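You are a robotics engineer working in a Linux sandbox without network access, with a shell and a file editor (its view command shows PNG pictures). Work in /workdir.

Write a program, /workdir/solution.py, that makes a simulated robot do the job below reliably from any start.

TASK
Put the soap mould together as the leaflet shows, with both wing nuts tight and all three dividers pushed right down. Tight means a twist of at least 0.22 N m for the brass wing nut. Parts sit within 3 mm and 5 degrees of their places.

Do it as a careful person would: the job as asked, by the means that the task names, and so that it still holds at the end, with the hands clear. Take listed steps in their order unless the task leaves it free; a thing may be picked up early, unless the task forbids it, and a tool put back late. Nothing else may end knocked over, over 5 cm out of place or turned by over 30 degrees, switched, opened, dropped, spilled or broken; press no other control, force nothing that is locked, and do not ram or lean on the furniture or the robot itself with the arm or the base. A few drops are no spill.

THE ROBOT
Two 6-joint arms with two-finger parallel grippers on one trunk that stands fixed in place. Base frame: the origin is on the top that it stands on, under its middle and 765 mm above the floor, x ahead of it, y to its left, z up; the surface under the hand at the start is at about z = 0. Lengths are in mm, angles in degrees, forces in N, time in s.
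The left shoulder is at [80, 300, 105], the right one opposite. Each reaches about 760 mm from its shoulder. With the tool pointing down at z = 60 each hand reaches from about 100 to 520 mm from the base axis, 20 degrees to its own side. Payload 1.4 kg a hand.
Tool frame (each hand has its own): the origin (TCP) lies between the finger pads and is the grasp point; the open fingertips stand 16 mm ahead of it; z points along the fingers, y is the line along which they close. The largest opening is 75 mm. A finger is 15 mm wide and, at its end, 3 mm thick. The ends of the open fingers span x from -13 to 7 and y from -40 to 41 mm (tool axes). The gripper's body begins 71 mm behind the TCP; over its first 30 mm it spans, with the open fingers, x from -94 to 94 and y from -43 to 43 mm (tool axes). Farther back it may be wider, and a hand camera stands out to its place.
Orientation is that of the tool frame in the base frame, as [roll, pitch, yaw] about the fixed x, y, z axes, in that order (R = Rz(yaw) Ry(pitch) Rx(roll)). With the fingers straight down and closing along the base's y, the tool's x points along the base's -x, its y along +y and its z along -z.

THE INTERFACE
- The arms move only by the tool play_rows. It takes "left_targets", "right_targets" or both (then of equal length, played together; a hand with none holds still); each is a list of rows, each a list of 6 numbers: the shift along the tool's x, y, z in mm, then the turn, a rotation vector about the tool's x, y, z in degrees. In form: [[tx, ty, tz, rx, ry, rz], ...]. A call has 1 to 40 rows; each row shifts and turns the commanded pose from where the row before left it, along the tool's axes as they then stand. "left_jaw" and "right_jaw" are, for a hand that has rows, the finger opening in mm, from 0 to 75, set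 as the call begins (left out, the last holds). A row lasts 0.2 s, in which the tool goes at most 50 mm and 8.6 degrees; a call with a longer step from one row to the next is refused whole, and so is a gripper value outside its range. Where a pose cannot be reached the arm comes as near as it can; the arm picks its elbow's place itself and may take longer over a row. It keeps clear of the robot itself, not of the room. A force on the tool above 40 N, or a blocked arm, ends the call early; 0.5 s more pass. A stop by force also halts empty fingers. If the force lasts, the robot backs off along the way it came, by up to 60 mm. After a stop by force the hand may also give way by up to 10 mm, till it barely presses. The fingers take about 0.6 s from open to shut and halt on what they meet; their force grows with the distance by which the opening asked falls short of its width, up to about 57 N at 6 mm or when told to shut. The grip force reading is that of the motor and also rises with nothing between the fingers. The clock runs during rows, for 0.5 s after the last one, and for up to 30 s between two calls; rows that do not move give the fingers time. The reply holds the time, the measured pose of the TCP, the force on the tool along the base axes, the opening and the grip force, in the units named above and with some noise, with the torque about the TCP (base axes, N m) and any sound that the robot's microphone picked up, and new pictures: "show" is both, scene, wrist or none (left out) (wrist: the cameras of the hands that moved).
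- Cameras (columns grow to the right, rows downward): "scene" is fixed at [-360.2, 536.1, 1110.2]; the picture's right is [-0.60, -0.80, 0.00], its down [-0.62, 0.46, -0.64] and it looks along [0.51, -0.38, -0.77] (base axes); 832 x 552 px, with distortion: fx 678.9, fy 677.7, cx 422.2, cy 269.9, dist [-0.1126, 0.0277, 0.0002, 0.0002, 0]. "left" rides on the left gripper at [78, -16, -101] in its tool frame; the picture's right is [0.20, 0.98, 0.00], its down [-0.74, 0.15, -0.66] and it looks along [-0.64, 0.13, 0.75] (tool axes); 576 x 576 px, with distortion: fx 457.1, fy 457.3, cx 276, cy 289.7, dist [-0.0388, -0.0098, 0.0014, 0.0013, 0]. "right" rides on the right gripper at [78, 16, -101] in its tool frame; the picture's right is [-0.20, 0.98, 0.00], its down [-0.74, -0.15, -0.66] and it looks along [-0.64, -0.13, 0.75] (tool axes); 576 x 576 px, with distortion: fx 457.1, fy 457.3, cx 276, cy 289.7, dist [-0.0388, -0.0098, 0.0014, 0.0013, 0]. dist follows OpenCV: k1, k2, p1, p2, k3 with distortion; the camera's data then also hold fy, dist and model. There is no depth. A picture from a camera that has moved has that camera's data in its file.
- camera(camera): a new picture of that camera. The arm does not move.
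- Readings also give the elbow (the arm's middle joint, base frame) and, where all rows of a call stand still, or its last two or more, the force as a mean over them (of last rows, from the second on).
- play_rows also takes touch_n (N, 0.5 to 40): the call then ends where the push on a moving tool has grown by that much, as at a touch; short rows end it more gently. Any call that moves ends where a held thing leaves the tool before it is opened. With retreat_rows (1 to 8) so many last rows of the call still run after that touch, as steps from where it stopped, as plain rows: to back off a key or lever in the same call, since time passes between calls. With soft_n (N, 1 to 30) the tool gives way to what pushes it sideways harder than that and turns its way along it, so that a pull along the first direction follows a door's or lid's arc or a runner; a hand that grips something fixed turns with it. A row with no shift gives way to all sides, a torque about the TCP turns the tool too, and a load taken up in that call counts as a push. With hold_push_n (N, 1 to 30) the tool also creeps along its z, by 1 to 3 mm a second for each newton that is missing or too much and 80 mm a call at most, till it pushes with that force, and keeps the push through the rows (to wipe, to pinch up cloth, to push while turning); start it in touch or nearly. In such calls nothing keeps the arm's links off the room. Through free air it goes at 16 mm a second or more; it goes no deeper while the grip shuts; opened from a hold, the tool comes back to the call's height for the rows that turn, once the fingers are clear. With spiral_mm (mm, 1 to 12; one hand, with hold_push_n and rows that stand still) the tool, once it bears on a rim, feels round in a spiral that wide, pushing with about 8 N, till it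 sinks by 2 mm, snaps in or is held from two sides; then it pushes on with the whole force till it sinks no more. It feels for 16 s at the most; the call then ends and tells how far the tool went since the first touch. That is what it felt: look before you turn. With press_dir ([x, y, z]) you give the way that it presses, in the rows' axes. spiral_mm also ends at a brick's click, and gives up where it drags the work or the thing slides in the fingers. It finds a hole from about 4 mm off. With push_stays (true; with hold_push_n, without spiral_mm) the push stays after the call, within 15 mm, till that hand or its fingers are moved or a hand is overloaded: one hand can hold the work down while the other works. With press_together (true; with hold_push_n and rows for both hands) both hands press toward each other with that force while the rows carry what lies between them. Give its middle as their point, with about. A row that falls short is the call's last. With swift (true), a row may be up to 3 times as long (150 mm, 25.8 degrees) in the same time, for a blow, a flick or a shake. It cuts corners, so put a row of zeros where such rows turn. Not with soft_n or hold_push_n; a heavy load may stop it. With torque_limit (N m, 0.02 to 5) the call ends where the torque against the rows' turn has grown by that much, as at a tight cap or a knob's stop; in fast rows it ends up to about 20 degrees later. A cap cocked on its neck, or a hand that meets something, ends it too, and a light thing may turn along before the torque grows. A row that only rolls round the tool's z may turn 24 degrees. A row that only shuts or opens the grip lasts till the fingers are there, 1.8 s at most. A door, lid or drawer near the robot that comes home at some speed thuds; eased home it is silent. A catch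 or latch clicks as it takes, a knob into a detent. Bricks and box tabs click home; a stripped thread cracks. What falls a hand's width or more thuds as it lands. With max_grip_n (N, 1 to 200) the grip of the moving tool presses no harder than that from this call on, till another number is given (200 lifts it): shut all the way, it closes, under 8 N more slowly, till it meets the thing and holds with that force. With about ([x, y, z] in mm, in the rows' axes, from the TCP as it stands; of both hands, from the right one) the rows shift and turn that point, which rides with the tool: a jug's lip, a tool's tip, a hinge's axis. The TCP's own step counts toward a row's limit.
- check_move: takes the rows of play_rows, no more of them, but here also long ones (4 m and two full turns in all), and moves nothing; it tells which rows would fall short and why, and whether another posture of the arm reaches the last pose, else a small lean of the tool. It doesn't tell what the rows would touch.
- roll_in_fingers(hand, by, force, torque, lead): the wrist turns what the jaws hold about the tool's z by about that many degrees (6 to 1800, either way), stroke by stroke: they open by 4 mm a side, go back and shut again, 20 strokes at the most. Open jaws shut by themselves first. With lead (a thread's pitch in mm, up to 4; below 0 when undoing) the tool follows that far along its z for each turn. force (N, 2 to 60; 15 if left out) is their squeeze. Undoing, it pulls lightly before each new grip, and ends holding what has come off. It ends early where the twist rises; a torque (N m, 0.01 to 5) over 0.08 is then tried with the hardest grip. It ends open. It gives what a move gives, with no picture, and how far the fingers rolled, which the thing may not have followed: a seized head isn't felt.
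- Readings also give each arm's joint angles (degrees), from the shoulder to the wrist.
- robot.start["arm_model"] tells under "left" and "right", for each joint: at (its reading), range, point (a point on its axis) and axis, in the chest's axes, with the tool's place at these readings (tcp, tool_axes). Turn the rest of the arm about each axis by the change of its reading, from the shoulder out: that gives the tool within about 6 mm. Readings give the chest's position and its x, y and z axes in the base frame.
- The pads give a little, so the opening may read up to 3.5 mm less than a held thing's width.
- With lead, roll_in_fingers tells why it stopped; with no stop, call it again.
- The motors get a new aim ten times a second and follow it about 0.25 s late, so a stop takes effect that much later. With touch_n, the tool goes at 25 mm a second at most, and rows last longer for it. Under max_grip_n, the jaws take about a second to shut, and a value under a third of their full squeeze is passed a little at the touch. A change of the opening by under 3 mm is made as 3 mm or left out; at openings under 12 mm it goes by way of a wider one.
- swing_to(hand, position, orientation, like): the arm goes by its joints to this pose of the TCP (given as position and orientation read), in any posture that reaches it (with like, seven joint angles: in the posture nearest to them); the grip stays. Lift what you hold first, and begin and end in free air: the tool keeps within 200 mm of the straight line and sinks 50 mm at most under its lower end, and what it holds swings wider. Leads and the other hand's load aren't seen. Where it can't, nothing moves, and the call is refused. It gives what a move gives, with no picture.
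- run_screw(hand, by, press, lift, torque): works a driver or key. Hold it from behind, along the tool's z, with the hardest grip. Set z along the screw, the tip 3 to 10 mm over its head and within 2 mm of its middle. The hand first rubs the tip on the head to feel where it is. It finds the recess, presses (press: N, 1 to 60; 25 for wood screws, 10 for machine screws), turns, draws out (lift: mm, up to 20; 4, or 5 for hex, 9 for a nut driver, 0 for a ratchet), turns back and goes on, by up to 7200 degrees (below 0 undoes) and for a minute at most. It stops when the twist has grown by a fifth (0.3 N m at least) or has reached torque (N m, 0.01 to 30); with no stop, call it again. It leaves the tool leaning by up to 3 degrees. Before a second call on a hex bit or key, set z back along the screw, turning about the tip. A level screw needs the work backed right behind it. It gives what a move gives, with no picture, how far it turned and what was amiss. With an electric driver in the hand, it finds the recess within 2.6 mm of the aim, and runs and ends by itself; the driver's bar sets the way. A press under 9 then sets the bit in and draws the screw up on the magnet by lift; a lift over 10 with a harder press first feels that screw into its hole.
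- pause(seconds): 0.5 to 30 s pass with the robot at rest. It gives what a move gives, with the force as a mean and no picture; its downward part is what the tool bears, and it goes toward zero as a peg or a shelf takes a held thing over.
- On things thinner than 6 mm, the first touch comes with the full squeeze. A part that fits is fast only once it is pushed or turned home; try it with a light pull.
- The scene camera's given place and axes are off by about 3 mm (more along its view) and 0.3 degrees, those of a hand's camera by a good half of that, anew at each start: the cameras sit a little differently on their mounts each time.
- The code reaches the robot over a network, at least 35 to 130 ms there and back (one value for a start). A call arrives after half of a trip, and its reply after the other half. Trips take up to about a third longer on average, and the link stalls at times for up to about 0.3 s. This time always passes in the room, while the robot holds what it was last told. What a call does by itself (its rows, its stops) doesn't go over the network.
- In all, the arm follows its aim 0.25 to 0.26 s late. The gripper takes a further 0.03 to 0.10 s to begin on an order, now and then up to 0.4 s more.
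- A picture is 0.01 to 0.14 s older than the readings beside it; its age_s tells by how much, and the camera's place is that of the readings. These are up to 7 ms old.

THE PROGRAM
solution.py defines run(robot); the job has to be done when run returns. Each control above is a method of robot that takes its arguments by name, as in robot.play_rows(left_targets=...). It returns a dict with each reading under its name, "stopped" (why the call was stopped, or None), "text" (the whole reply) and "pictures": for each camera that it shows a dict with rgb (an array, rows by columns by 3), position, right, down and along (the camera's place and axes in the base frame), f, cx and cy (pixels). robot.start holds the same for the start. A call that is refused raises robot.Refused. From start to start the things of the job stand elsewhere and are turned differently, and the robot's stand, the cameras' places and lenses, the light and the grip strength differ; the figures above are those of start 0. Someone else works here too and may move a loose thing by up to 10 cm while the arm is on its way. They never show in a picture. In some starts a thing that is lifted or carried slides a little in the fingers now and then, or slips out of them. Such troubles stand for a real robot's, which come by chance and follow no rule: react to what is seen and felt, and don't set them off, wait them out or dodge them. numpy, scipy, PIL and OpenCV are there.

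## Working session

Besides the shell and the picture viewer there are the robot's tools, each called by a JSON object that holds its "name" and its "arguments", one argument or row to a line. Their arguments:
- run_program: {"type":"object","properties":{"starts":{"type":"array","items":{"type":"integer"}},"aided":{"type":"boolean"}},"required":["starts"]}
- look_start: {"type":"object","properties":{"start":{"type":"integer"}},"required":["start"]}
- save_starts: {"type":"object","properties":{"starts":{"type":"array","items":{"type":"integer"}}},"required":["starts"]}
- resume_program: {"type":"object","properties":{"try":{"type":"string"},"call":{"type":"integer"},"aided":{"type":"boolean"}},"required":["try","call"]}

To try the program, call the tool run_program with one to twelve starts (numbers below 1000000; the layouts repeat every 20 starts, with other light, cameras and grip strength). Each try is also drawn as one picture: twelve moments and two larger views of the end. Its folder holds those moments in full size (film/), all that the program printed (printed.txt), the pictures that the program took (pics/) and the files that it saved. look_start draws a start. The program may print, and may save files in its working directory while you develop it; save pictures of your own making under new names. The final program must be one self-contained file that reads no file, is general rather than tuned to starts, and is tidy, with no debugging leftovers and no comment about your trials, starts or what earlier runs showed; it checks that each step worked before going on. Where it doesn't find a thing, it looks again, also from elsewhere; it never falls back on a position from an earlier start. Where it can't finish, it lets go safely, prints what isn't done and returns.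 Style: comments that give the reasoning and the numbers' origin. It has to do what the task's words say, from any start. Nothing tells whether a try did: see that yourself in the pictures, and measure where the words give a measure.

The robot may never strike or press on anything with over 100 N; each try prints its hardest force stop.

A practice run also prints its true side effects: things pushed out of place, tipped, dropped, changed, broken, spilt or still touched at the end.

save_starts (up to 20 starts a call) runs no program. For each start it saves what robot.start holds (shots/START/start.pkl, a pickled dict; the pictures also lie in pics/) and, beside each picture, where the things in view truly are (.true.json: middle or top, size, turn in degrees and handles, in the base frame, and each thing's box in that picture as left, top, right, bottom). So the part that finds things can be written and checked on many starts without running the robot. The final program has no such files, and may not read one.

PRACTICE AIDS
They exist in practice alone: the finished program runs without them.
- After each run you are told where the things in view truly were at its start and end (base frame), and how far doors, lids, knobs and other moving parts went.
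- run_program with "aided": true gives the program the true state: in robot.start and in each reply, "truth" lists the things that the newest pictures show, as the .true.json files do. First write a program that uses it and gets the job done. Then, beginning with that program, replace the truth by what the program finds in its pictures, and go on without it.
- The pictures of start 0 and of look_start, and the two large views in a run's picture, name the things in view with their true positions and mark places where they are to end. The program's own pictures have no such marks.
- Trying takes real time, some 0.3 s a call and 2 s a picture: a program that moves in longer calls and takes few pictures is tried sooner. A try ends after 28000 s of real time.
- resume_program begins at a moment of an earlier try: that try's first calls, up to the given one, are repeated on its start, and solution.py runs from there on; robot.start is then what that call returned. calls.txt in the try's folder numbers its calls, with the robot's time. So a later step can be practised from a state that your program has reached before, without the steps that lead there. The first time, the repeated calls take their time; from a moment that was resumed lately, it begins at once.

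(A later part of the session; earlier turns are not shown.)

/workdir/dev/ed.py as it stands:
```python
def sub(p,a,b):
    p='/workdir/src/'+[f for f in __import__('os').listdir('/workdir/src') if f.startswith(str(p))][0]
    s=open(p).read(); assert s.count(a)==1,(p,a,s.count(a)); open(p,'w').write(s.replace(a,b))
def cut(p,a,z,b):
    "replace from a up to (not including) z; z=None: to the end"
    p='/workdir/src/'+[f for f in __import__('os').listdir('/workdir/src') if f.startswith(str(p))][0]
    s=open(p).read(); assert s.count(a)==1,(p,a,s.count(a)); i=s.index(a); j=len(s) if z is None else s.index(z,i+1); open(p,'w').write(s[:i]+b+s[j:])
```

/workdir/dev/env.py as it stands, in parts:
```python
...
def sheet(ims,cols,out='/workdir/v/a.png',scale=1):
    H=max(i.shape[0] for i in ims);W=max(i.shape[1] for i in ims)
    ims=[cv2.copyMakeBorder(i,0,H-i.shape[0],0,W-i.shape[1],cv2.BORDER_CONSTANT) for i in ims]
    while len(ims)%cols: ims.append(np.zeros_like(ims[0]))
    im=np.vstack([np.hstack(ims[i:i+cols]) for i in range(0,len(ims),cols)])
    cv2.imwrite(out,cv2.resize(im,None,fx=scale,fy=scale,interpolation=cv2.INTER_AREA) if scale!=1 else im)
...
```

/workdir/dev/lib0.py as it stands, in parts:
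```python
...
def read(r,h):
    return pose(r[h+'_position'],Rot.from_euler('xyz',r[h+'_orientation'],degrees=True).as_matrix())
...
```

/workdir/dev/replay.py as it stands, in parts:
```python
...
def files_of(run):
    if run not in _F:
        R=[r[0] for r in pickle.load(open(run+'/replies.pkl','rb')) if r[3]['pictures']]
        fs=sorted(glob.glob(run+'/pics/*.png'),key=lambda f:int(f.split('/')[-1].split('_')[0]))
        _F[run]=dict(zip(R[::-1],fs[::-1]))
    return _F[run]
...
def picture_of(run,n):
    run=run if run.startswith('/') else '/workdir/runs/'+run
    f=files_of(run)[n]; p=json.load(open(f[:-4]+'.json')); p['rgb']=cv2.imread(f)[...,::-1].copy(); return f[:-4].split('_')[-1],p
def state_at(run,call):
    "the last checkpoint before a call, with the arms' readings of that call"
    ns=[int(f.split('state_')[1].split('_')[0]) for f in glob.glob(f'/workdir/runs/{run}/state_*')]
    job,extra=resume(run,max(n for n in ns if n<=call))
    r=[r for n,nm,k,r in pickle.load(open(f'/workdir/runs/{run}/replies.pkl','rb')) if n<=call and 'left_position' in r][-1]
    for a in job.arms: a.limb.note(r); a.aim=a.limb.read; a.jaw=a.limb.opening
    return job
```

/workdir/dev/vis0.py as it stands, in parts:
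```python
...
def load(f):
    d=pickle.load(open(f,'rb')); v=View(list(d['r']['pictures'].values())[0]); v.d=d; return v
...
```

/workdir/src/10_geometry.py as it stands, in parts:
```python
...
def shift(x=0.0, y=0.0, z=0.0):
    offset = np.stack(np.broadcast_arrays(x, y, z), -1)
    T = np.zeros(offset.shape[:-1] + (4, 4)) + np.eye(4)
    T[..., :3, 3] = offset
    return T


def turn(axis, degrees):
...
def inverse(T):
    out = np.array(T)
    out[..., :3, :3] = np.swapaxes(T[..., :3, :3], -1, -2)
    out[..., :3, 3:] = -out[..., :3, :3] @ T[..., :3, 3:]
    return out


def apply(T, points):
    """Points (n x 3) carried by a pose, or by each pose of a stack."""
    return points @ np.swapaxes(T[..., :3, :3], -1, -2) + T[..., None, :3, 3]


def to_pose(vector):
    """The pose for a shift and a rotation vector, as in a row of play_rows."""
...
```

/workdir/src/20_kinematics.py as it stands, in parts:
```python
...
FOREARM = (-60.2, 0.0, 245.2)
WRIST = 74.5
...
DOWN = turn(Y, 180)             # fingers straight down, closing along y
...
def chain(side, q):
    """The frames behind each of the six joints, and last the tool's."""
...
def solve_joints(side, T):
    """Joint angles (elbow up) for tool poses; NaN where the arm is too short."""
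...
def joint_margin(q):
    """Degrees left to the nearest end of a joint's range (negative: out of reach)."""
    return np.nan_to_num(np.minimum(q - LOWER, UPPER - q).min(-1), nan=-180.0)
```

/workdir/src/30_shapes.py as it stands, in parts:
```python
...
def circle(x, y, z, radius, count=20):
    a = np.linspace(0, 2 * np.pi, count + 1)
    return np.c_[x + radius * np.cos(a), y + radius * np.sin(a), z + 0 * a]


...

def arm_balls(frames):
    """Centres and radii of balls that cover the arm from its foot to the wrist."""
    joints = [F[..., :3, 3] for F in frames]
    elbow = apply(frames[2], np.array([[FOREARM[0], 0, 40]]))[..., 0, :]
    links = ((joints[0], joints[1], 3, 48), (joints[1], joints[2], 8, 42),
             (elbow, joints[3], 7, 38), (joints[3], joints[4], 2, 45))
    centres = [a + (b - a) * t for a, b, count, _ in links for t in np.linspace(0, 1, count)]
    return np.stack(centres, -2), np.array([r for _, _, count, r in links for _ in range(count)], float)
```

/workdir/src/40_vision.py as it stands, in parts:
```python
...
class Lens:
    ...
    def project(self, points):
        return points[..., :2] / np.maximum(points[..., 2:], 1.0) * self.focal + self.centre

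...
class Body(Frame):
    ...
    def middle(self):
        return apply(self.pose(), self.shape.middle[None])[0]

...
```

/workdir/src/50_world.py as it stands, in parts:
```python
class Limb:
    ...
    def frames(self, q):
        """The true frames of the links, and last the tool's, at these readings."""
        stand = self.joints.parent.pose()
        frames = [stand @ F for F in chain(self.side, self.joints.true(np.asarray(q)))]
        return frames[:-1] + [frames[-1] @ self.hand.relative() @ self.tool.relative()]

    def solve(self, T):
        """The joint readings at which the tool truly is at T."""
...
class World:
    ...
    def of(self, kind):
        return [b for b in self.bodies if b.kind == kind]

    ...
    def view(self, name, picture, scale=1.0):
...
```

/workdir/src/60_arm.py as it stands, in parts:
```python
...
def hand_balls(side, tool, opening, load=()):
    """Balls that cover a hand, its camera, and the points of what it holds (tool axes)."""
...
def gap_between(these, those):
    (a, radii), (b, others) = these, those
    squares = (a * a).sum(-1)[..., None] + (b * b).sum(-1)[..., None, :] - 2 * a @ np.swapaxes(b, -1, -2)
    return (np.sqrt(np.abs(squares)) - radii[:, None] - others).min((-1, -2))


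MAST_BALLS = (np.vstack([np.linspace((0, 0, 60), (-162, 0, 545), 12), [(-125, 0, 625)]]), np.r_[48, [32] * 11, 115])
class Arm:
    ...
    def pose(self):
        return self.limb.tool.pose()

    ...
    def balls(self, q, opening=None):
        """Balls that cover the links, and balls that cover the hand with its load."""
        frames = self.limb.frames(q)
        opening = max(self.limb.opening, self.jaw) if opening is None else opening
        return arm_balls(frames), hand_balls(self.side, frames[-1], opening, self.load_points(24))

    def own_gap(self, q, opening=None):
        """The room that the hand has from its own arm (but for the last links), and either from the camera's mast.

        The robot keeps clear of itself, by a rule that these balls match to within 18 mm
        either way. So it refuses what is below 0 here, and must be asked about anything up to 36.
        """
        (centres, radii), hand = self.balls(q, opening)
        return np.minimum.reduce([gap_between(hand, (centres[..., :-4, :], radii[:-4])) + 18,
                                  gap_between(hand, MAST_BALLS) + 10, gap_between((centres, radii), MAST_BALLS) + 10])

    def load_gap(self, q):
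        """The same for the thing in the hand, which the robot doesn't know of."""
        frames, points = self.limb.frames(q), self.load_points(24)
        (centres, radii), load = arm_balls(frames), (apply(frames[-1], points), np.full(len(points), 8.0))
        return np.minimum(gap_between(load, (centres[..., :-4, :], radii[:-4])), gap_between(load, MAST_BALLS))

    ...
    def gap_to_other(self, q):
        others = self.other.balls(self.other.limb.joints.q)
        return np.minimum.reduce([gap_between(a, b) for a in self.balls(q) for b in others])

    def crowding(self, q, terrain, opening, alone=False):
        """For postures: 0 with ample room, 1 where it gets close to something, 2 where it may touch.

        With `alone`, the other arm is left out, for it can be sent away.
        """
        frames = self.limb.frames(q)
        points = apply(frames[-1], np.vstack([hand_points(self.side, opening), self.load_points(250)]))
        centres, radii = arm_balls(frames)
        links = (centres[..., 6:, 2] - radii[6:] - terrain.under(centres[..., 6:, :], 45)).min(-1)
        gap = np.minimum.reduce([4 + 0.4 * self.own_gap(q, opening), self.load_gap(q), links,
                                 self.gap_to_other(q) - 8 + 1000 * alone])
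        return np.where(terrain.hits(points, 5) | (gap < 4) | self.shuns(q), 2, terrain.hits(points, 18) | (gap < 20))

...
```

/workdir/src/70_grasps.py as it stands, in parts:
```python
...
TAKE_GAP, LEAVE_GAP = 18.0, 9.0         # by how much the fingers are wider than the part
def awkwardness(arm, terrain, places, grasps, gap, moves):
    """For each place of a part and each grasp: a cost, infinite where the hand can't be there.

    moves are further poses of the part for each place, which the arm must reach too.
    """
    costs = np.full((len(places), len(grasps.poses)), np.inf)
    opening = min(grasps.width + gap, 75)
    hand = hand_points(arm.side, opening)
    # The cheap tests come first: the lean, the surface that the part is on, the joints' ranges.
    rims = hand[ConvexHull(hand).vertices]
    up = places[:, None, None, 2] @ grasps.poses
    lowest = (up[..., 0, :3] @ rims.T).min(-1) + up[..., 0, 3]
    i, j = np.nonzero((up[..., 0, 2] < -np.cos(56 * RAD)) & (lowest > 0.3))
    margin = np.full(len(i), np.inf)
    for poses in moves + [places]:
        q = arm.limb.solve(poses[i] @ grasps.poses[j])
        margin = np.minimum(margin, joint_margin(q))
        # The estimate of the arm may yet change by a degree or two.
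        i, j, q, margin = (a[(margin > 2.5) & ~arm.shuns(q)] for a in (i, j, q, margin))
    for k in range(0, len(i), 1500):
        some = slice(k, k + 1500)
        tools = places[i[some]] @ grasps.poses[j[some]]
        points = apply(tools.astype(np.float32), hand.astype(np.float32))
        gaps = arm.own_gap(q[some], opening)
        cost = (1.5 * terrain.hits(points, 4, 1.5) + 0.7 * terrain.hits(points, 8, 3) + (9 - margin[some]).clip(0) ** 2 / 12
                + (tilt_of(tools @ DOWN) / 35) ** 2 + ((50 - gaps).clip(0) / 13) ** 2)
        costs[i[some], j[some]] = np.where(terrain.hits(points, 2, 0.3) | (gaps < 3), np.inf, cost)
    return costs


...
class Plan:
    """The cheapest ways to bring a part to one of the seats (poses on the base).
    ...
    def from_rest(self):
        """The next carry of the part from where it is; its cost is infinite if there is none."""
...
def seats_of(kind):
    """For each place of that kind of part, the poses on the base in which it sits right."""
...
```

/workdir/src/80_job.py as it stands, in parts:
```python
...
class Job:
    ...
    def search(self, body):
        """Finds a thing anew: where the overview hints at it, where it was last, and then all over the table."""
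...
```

View /workdir/v/a.png

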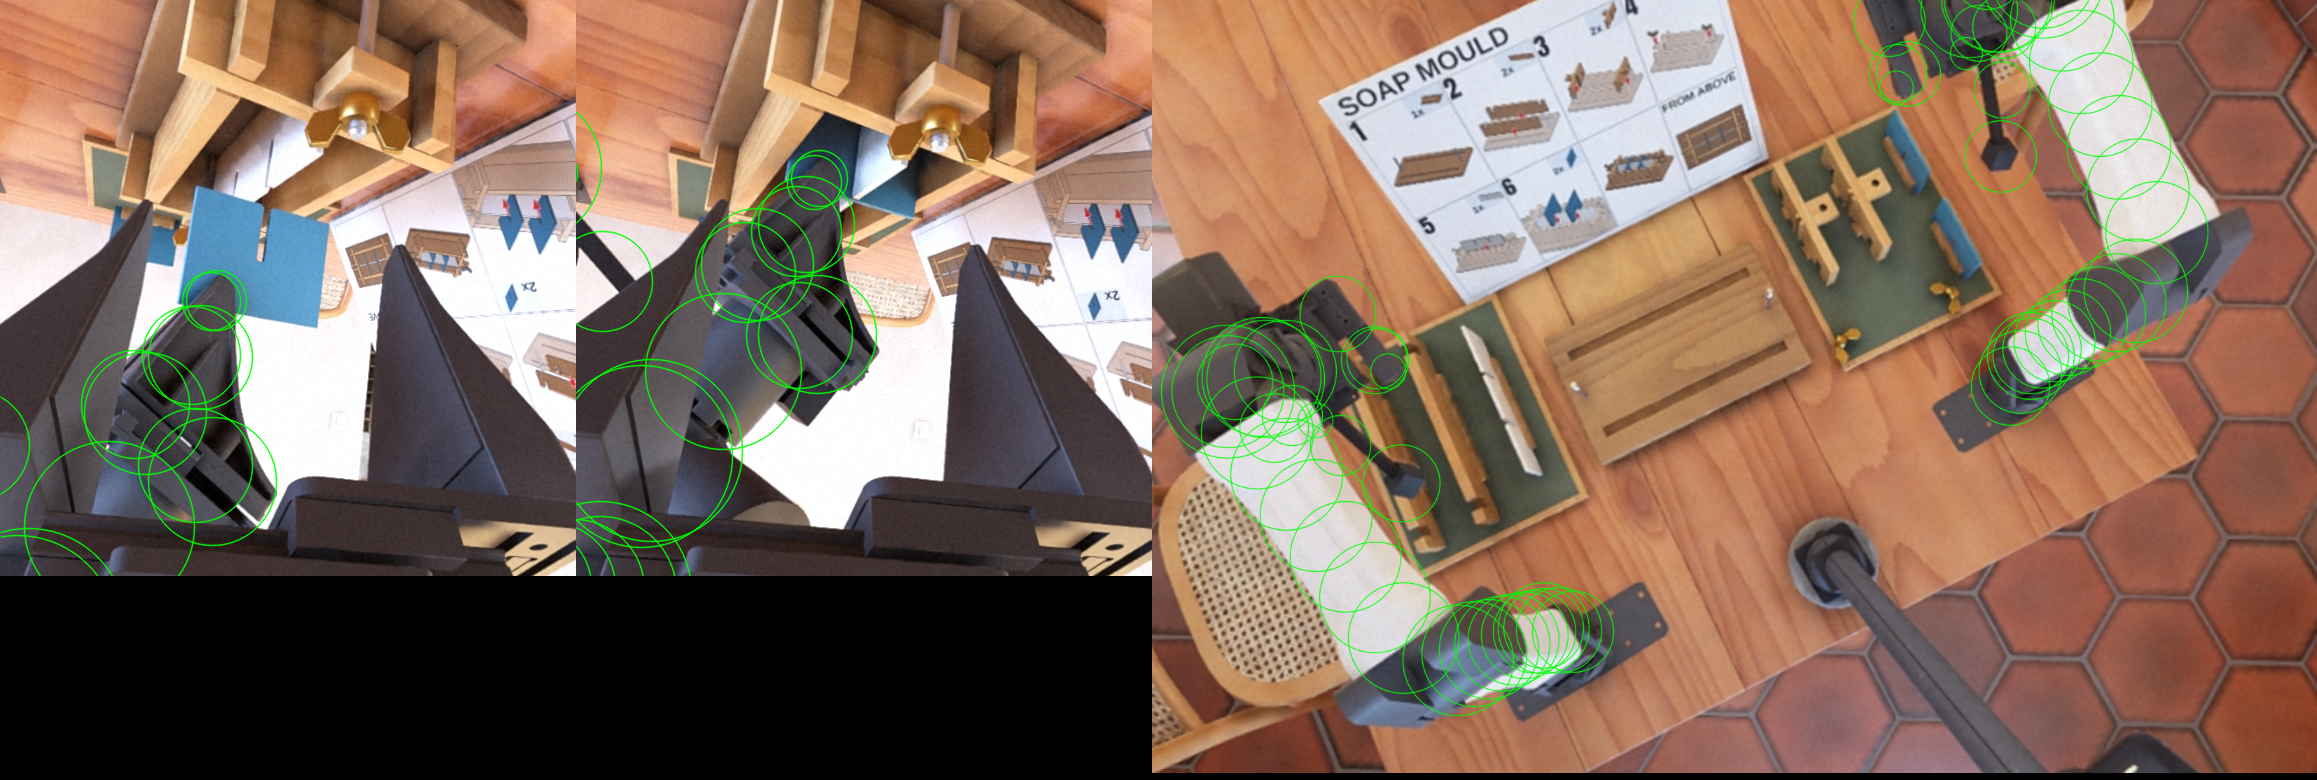

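```bash
cd /workdir && cat > /tmp/e.py <<'E'
exec(open('dev/ed.py').read())
cut(30,'def arm_balls',None,'''def arm_balls(frames):
    """Centres and radii of balls that cover the arm from its foot to the wrist, whose motor stands out."""
    def point(link, *xyz):
        return apply(frames[link], np.array([xyz], float))[..., 0, :]

    links = ((point(0, 0, 0, 0), point(1, 0, 0, 0), 3, 48), (point(1, 0, 0, 0), point(1, 0, 0, 302), 9, 42),
             (point(2, FOREARM[0], 0, 40), point(3, 0, 0, 0), 7, 38), (point(3, 0, 0, 0), point(4, 0, 0, 0), 2, 45),
             (point(3, -50, 0, 35), point(3, -62, 0, WRIST), 2, 45))
    centres = [a + (b - a) * t for a, b, count, _ in links for t in np.linspace(0, 1, count)]
    return np.stack(centres, -2), np.array([r for _, _, count, r in links for _ in range(count)], float)
''')
s=open('src/60_arm.py').read().replace('[..., :-4, :], radii[:-4]','[..., :-6, :], radii[:-6]'); open('src/60_arm.py','w').write(s)
E
python3 /tmp/e.py; cat > /tmp/a.py <<'E'
exec(open('/workdir/dev/replay.py').read())
ims=[]
for s in (1,2,3,5,6,7):
    run='018_start%d'%s; F=files_of('/workdir/runs/'+run); n=sorted(k for k in F if 'scene' in F[k])[1]; job=state_at(run,n); name,p=picture_of(run,n)
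    w=job.world; v=w.view(name,p); C=inverse(v.camera.pose())
    for a in job.arms:
        cs,rs=a.balls(a.limb.joints.q)[0]; cs=apply(C,cs); m=cs[10:].mean(0); z=420/(480/m[2]*v.focal[0]); o=v.project(m)*z-210
        im=cv2.warpAffine(v.rgb[...,::-1].copy(),np.c_[np.eye(2)*z,-o],(420,420),flags=cv2.INTER_CUBIC); im=np.uint8((im/255)**.6*255)
        for i in (10,11,12,19,20,21,22): cv2.circle(im,tuple(map(int,v.project(cs[i])*z-o)),int(rs[i]/cs[i,2]*v.focal[0]*z),(0,255,0) if i<21 else (0,0,255),1,cv2.LINE_AA)
        ims.append(im)
sheet(ims,4)
E
python3 /tmp/a.py
```

```text
(no output)
```

View /workdir/v/a.png

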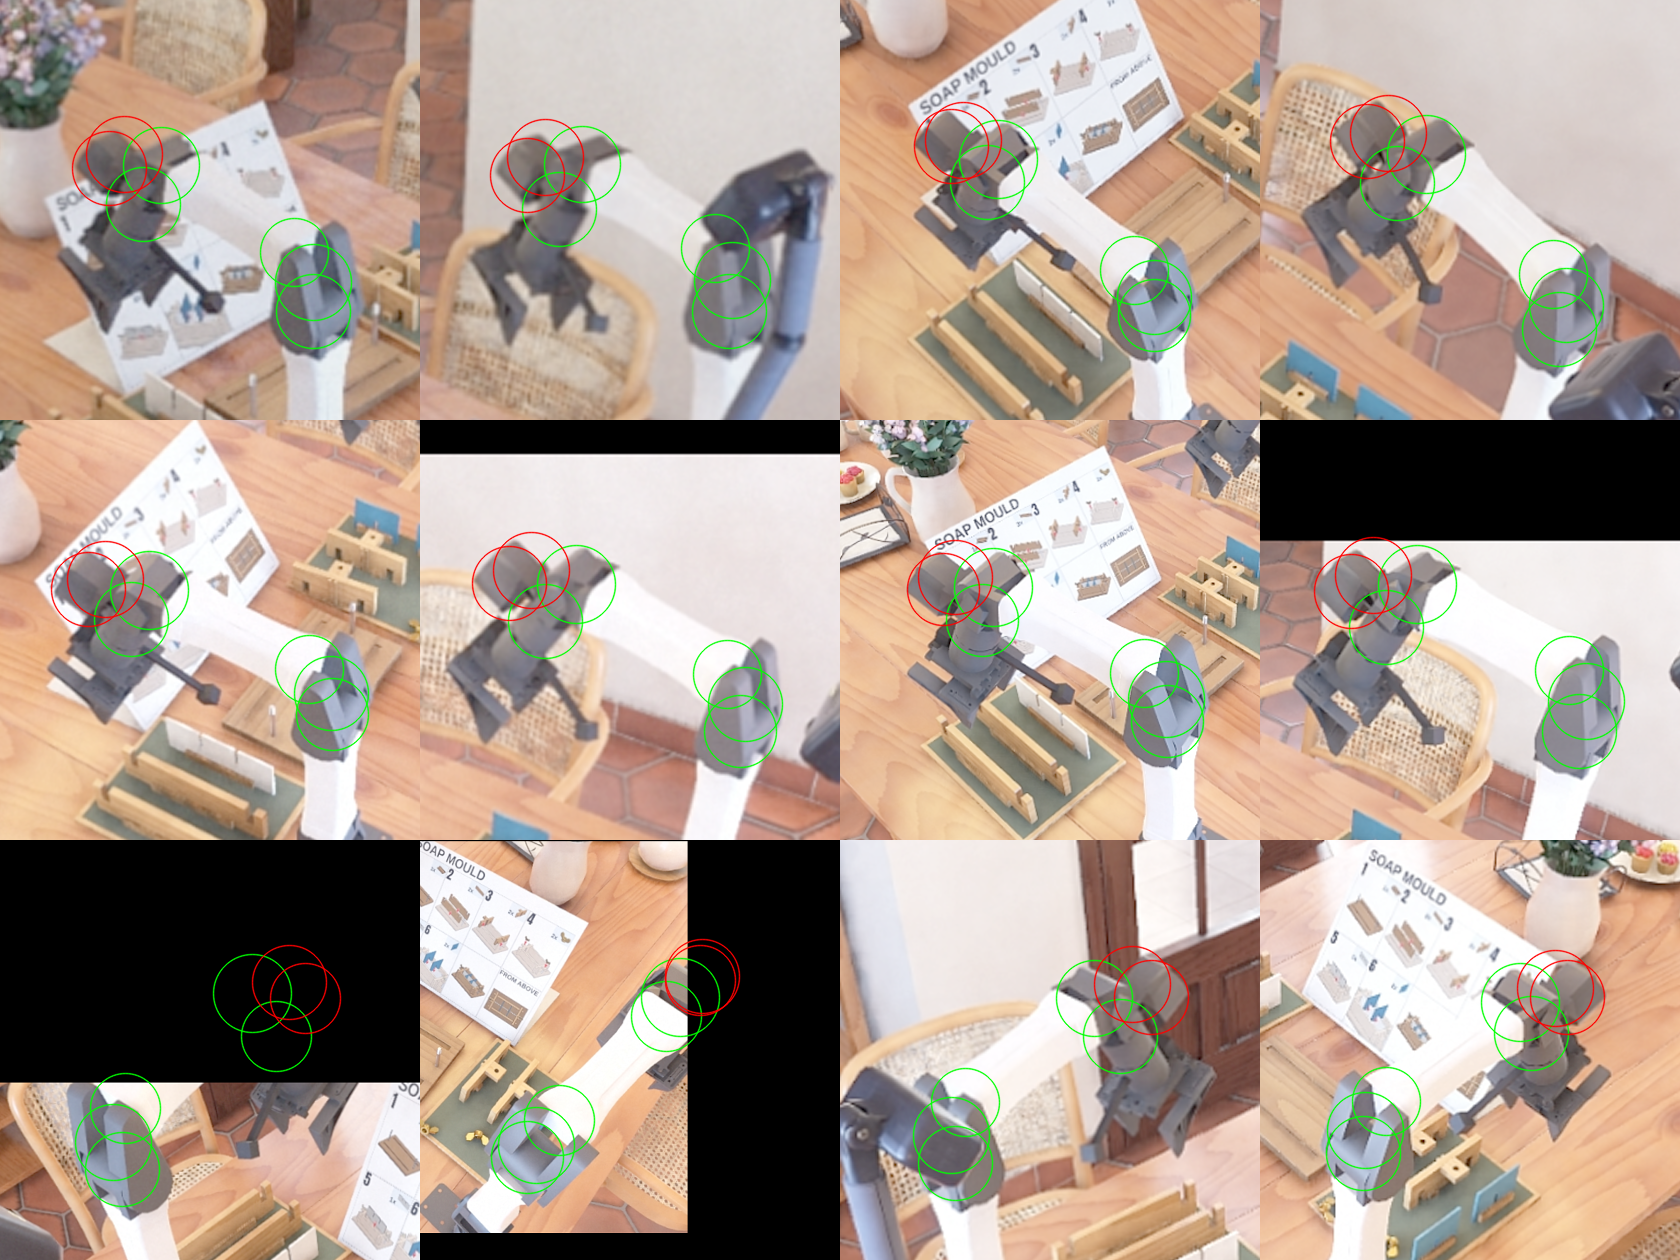

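```bash
cd /workdir && cat > /tmp/e.py <<'E'
exec(open('dev/ed.py').read())
cut(30,'''    links = ((point''','''    centres = [a +''','''    links = ((point(0, 0, 0, 0), point(1, 0, 0, 0), 3, 48), (point(1, 0, 0, 0), point(2, 0, 0, 0), 8, 42),
             (point(2, FOREARM[0], 0, 0), point(3, 0, 0, 0), 8, 38), (point(3, 0, 0, 0), point(4, 0, 0, 0), 2, 45),
             (point(3, -66, 0, 70), point(4, 0, 0, 0), 1, 46))
''')
s=open('src/60_arm.py').read().replace('[..., :-6, :], radii[:-6]','[..., :-5, :], radii[:-5]'); open('src/60_arm.py','w').write(s)
E
python3 /tmp/e.py; cat > /tmp/a.py <<'E'
exec(open('/workdir/dev/replay.py').read())
for run,c,h in (('018_start7',256,0),('018_start7',260,0),('018_start2',611,1),('018_start2',613,1)):
    job=state_at(run,c); a=job.arms[h]; print(run,c,a.gap_to_other(a.limb.joints.q))
def rd(r,h):
    T=shift(*r[h+'_position']); T[:3,:3]=Rotation.from_euler('xyz',r[h+'_orientation'],degrees=True).as_matrix(); return T
def balls(sd,q,o): F=chain(sd,q); return arm_balls(F),hand_balls(sd,F[-1],o)
bad={'other':[],'body':[]}; ok={'other':[],'body':[]}
for f in glob.glob('runs/01[78]_*/replies.pkl'):
    for n,nm,k,r in pickle.load(open(f,'rb')):
        if 'left_position' in r: last=r
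        if nm!='check_move' or n<5: continue
        h=list(k)[0].split('_')[0]; o='left' if h=='right' else 'right'; sd=1 if h=='left' else -1
        Ts=np.array(list(itertools.accumulate([rd(last,h)]+list(to_pose(np.array(k[h+'_targets']))),np.matmul)))[1:]
        q=solve_joints(sd,Ts); 
        if not np.isfinite(q).all(): continue
        L,H=balls(sd,q,last[h+'_opening']); O=balls(-sd,solve_joints(-sd,rd(last,o)),last[o+'_opening'])
        g={'other':np.minimum.reduce([gap_between(a,b) for a in (L,H) for b in O]),'body':np.minimum.reduce([gap_between(H,(L[0][:,:-5],L[1][:-5])),gap_between(H,MAST_BALLS),gap_between(L,MAST_BALLS)])}
        m=re.search(r'\(row (\d+): ([^;]*)',r['text']); i=int(m[1])-1 if m else len(q)
        for w in g:
            if i>1: ok[w].append(g[w][1:i].min())
            if m and w in m[2]: bad[w].append(g[w][max(i-1,0):i+1].min())
for w in ok: print(w,'ok',len(ok[w]),np.sort(ok[w])[:25].round(0),'\n  bad',len(bad[w]),np.percentile(bad[w],[0,10,25,50,75,90,97,100]).round(0))
E
python3 /tmp/a.py
```

```text
018_start7 256 -18.912410097215655
018_start7 260 6.495345017167097
018_start2 611 -2.0905829704258707
018_start2 613 -5.775468954592895
other ok 1742 [-30. -30. -25. -22. -21. -20. -19. -18. -18. -17. -16. -14. -12. -11. -10. -10. -10. -10.  -9.  -9.  -8.  -8.  -8.  -7.  -7.] 
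  bad 135 [-73. -39. -20. -11.  -4.  -4.  -3.   3.]
body ok 1742 [-74. -74. -62. -57. -53. -51. -24. -20. -19. -19. -19. -19. -19. -19. -19. -19. -19. -19. -19. -18. -18. -18. -16. -16. -15.] 
  bad 11 [-28. -28. -26. -22. -16. -13. -10.  -8.]
```

```bash
cd /workdir && cat > /tmp/e.py <<'E'
exec(open('dev/ed.py').read())
cut(60,'''    def own_gap(self''','''    def load_gap''','''    def own_gap(self, q, opening=None):
        """The room that the hand has from its own arm (but for the last links), and either from the camera's mast."""
        (centres, radii), hand = self.balls(q, opening)
        return np.minimum.reduce([gap_between(hand, (centres[..., :-5, :], radii[:-5])),
                                  gap_between(hand, MAST_BALLS), gap_between((centres, radii), MAST_BALLS)])

''')
sub(60,'''4 + 0.4 * self.own_gap(q, opening)''','''4 + 0.7 * self.own_gap(q, opening)''')
sub(70,'''((50 - gaps).clip(0) / 13) ** 2''','''((30 - gaps).clip(0) / 9) ** 2''')
E
python3 /tmp/e.py; cat > /tmp/a.py <<'E'
exec(open('/workdir/dev/replay.py').read())
ims=[]
for run,c in (('018_start5',367),('018_start7',400),('018_start6',268)):
    job=state_at(run,c); w=job.world
    for a in job.arms: a.refused=a.refused[:0]
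    for nut in w.of('nut'):
        if nut.seat is not None: continue
        plan=Plan(job.arms,w,nut,seats_of('nut')[1]); here=nut.pose()[None]
        print(run,nut.middle(),'axis',nut.pose()[:3,2],[(a.name,g.width,int(np.isfinite(awkwardness(a,plan.terrain,here,g,TAKE_GAP,[shift(z=40)@here])).sum())) for a,g in plan.options], plan.from_rest().cost, np.isfinite(plan.onward).mean() if plan.onward is not None else None)
a=job.right
for r in (110,125,140,160,180):
    yaws=np.arange(0,360,15.)
    T=shift(60+r,-300,22)@turn(Z,yaws)@DOWN; q=a.limb.solve(T); print(r,' '.join('%3.0f'%g if m>2.5 else '  .' for g,m in zip(a.own_gap(q,50),joint_margin(q))))
E
python3 /tmp/a.py
```

```text
018_start5 [ 200.55 -271.88   16.43] axis [-0.89  0.44 -0.08] [('left', 45.4, 0), ('left', 16.0, 0), ('right', 45.4, 0), ('right', 16.0, 6)] inf 0.9467120181405896
018_start7 [ 216.53 -237.72   16.82] axis [-0.95  0.3   0.01] [('left', 45.4, 0), ('left', 16.0, 1), ('right', 45.4, 0), ('right', 16.0, 7)] inf 0.8990929705215419
018_start6 [ 202.6  -201.25   16.99] axis [-0.85 -0.53 -0.02] [('left', 45.4, 6), ('left', 16.0, 2), ('right', 45.4, 9), ('right', 16.0, 11)] 42.97286282214141 0.9013605442176871
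018_start6 [ 148.9  -114.33   15.69] axis [ 0.86  0.21 -0.46] [('left', 45.4, 11), ('left', 16.0, 4), ('right', 45.4, 7), ('right', 16.0, 8)] 39.67878380225346 0.9217687074829932
110 -52 -54 -39 -19  -8 -18 -24 -27 -42 -57   .   .   .   .   . -55 -40 -27 -24 -17  -7   4 -14 -35
125 -47 -49 -35 -13   5  -4 -10 -13 -31 -45   .   .   .   .   .   . -30 -13 -10  -3   6  14  -8 -30
140 -37 -40 -26  -6  17  10   4  -1 -19   .   .   .   .   .   .   . -18   1   4  11  20  23   0 -21
160 -21 -23 -12   8  30  29  23  16  -2   .   .   .   .   .   .   .  -0  17  24  30  39  37  14  -7
180  -3  -5   5  23  43  43  42  33  17   .   .   .   .   .   .   .  18  35  42  43  43  43  30  10
```

```bash
cd /workdir && cat src/10_geometry.py | sed -n 18,100p; python3 - <<'E'
import pickle,glob
for f in sorted(glob.glob('runs/01[2-8]_*/replies.pkl')):
    for n,nm,k,r in pickle.load(open(f,'rb')):
        for a in r:
            if 'out of reach' in a: print(f,n,r[a][:110])
E
```

```text
norm = np.linalg.norm


def shift(x=0.0, y=0.0, z=0.0):
    offset = np.stack(np.broadcast_arrays(x, y, z), -1)
    T = np.zeros(offset.shape[:-1] + (4, 4)) + np.eye(4)
    T[..., :3, 3] = offset
    return T


def turn(axis, degrees):
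    a = np.radians(degrees)
    i, j = (axis + 1) % 3, (axis + 2) % 3
    T = np.zeros(np.shape(a) + (4, 4)) + np.eye(4)
    T[..., i, i] = T[..., j, j] = np.cos(a)
    T[..., j, i] = np.sin(a)
    T[..., i, j] = -np.sin(a)
    return T


def inverse(T):
    out = np.array(T)
    out[..., :3, :3] = np.swapaxes(T[..., :3, :3], -1, -2)
    out[..., :3, 3:] = -out[..., :3, :3] @ T[..., :3, 3:]
    return out


def apply(T, points):
    """Points (n x 3) carried by a pose, or by each pose of a stack."""
    return points @ np.swapaxes(T[..., :3, :3], -1, -2) + T[..., None, :3, 3]


def to_pose(vector):
    """The pose for a shift and a rotation vector, as in a row of play_rows."""
    v = np.asarray(vector, float)
    T = shift(v[..., 0], v[..., 1], v[..., 2])
    R = Rotation.from_rotvec(v[..., 3:].reshape(-1, 3) * RAD).as_matrix()
    T[..., :3, :3] = R.reshape(v.shape[:-1] + (3, 3))
    return T


def to_vector(T):
    r = Rotation.from_matrix(T[..., :3, :3].reshape(-1, 3, 3)).as_rotvec() / RAD
    return np.concatenate([T[..., :3, 3], r.reshape(T.shape[:-2] + (3,))], -1)


def between(A, B, fractions):
    """Poses on the straight way from A to B."""
    return A @ to_pose(np.multiply.outer(fractions, to_vector(inverse(A) @ B)))


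def apart(A, B):
    """Distance and angle between two poses."""
    v = to_vector(inverse(A) @ B)
    return norm(v[..., :3], axis=-1), norm(v[..., 3:], axis=-1)


def adjoint(T):
    """Turns a small motion in the axes of T into the same motion in the outer axes."""
    R = T[:3, :3]
    A = np.zeros((6, 6))
    A[:3, :3] = A[3:, 3:] = R
    A[:3, 3:] = np.cross(T[:3, 3], R.T).T * RAD
    return A


def unit(v):
    return v / np.maximum(norm(v, axis=-1, keepdims=True), 1e-9)


def grid(*axes):
    """All combinations of the given values, one array for each argument."""
    return [a.ravel() for a in np.meshgrid(*axes, indexing="ij")]


def yaw_of(T):
    return np.degrees(np.arctan2(T[..., 1, 0], T[..., 0, 0]))


def tilt_of(T):
    return np.degrees(np.arccos(np.clip(T[..., 2, 2], -1, 1)))

runs/018_start4/replies.pkl 394 row 9 (row 9: the arm would meet the other arm; short by 1.0 mm and 15.0 degrees)
runs/018_start4/replies.pkl 399 row 2 (row 2: joint 6 at its end (1 is at the shoulder); short by 3.0 mm and 2.0 degrees)
runs/018_start4/replies.pkl 406 row 7 (row 7: the arm would meet the other arm; short by 0.0 mm and 4.0 degrees)
runs/018_start4/replies.pkl 410 row 15 (row 15: joint 6 at its end (1 is at the shoulder); short by 1.0 mm and 6.0 degrees)
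runs/018_start4/replies.pkl 411 row 1 (row 1: joint 6 at its end (1 is at the shoulder); short by 5.0 mm and 4.0 degrees)
runs/018_start4/replies.pkl 420 row 7 (row 7: the arm would meet the other arm; short by 0.0 mm and 6.0 degrees)
runs/018_start4/replies.pkl 424 row 15 (row 15: joint 6 at its end (1 is at the shoulder); short by 2.0 mm and 6.0 degrees)
runs/018_start4/replies.pkl 425 row 1 (row 1: joint 6 at its end (1 is at the shoulder); short by 5.0 mm and 4.0 degrees)
runs/018_start4/replies.pkl 434 row 7 (row 7: the arm would meet the other arm; short by 0.0 mm and 6.0 degrees)
runs/018_start4/replies.pkl 438 row 14 (row 14: joint 6 at its end (1 is at the shoulder); short by 1.0 mm and 4.0 degrees)
runs/018_start4/replies.pkl 439 row 1 (row 1: joint 6 at its end (1 is at the shoulder); short by 6.0 mm and 4.0 degrees)
runs/018_start4/replies.pkl 446 row 7 (row 7: the arm would meet the other arm; short by 0.0 mm and 6.0 degrees)
runs/018_start4/replies.pkl 450 row 14 (row 14: joint 6 at its end (1 is at the shoulder); short by 2.0 mm and 3.0 degrees)
runs/018_start4/replies.pkl 451 row 1 (row 1: joint 6 at its end (1 is at the shoulder); short by 6.0 mm and 4.0 degrees)
runs/018_start4/replies.pkl 460 row 7 (row 7: the arm would meet the other arm; short by 0.0 mm and 6.0 degrees)
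runs/018_start7/replies.pkl 258 row 4 (row 4: the arm would meet the robot's body; short by 3.0 mm and 1.0 degrees)
runs/018_start7/replies.pkl 261 row 1 (row 1: the arm would meet the robot's body; short by 4.0 mm and 1.0 degrees)
runs/018_start7/replies.pkl 262 row 1 (row 1: the arm would meet the robot's body; short by 3.0 mm and 1.0 degrees)
runs/018_start7/replies.pkl 263 row 1 (row 1: the arm would meet the robot's body; short by 4.0 mm and 1.0 degrees)
runs/018_start8/replies.pkl 497 row 12 (row 12: the arm would meet the other arm; short by 1.0 mm and 6.0 degrees)
runs/018_start8/replies.pkl 501 row 10 (row 10: joint 6 at its end (1 is at the shoulder); short by 2.0 mm and 6.0 degrees)
runs/018_start8/replies.pkl 502 row 1 (row 1: joint 6 at its end (1 is at the shoulder); short by 5.0 mm and 2.0 degrees)
```

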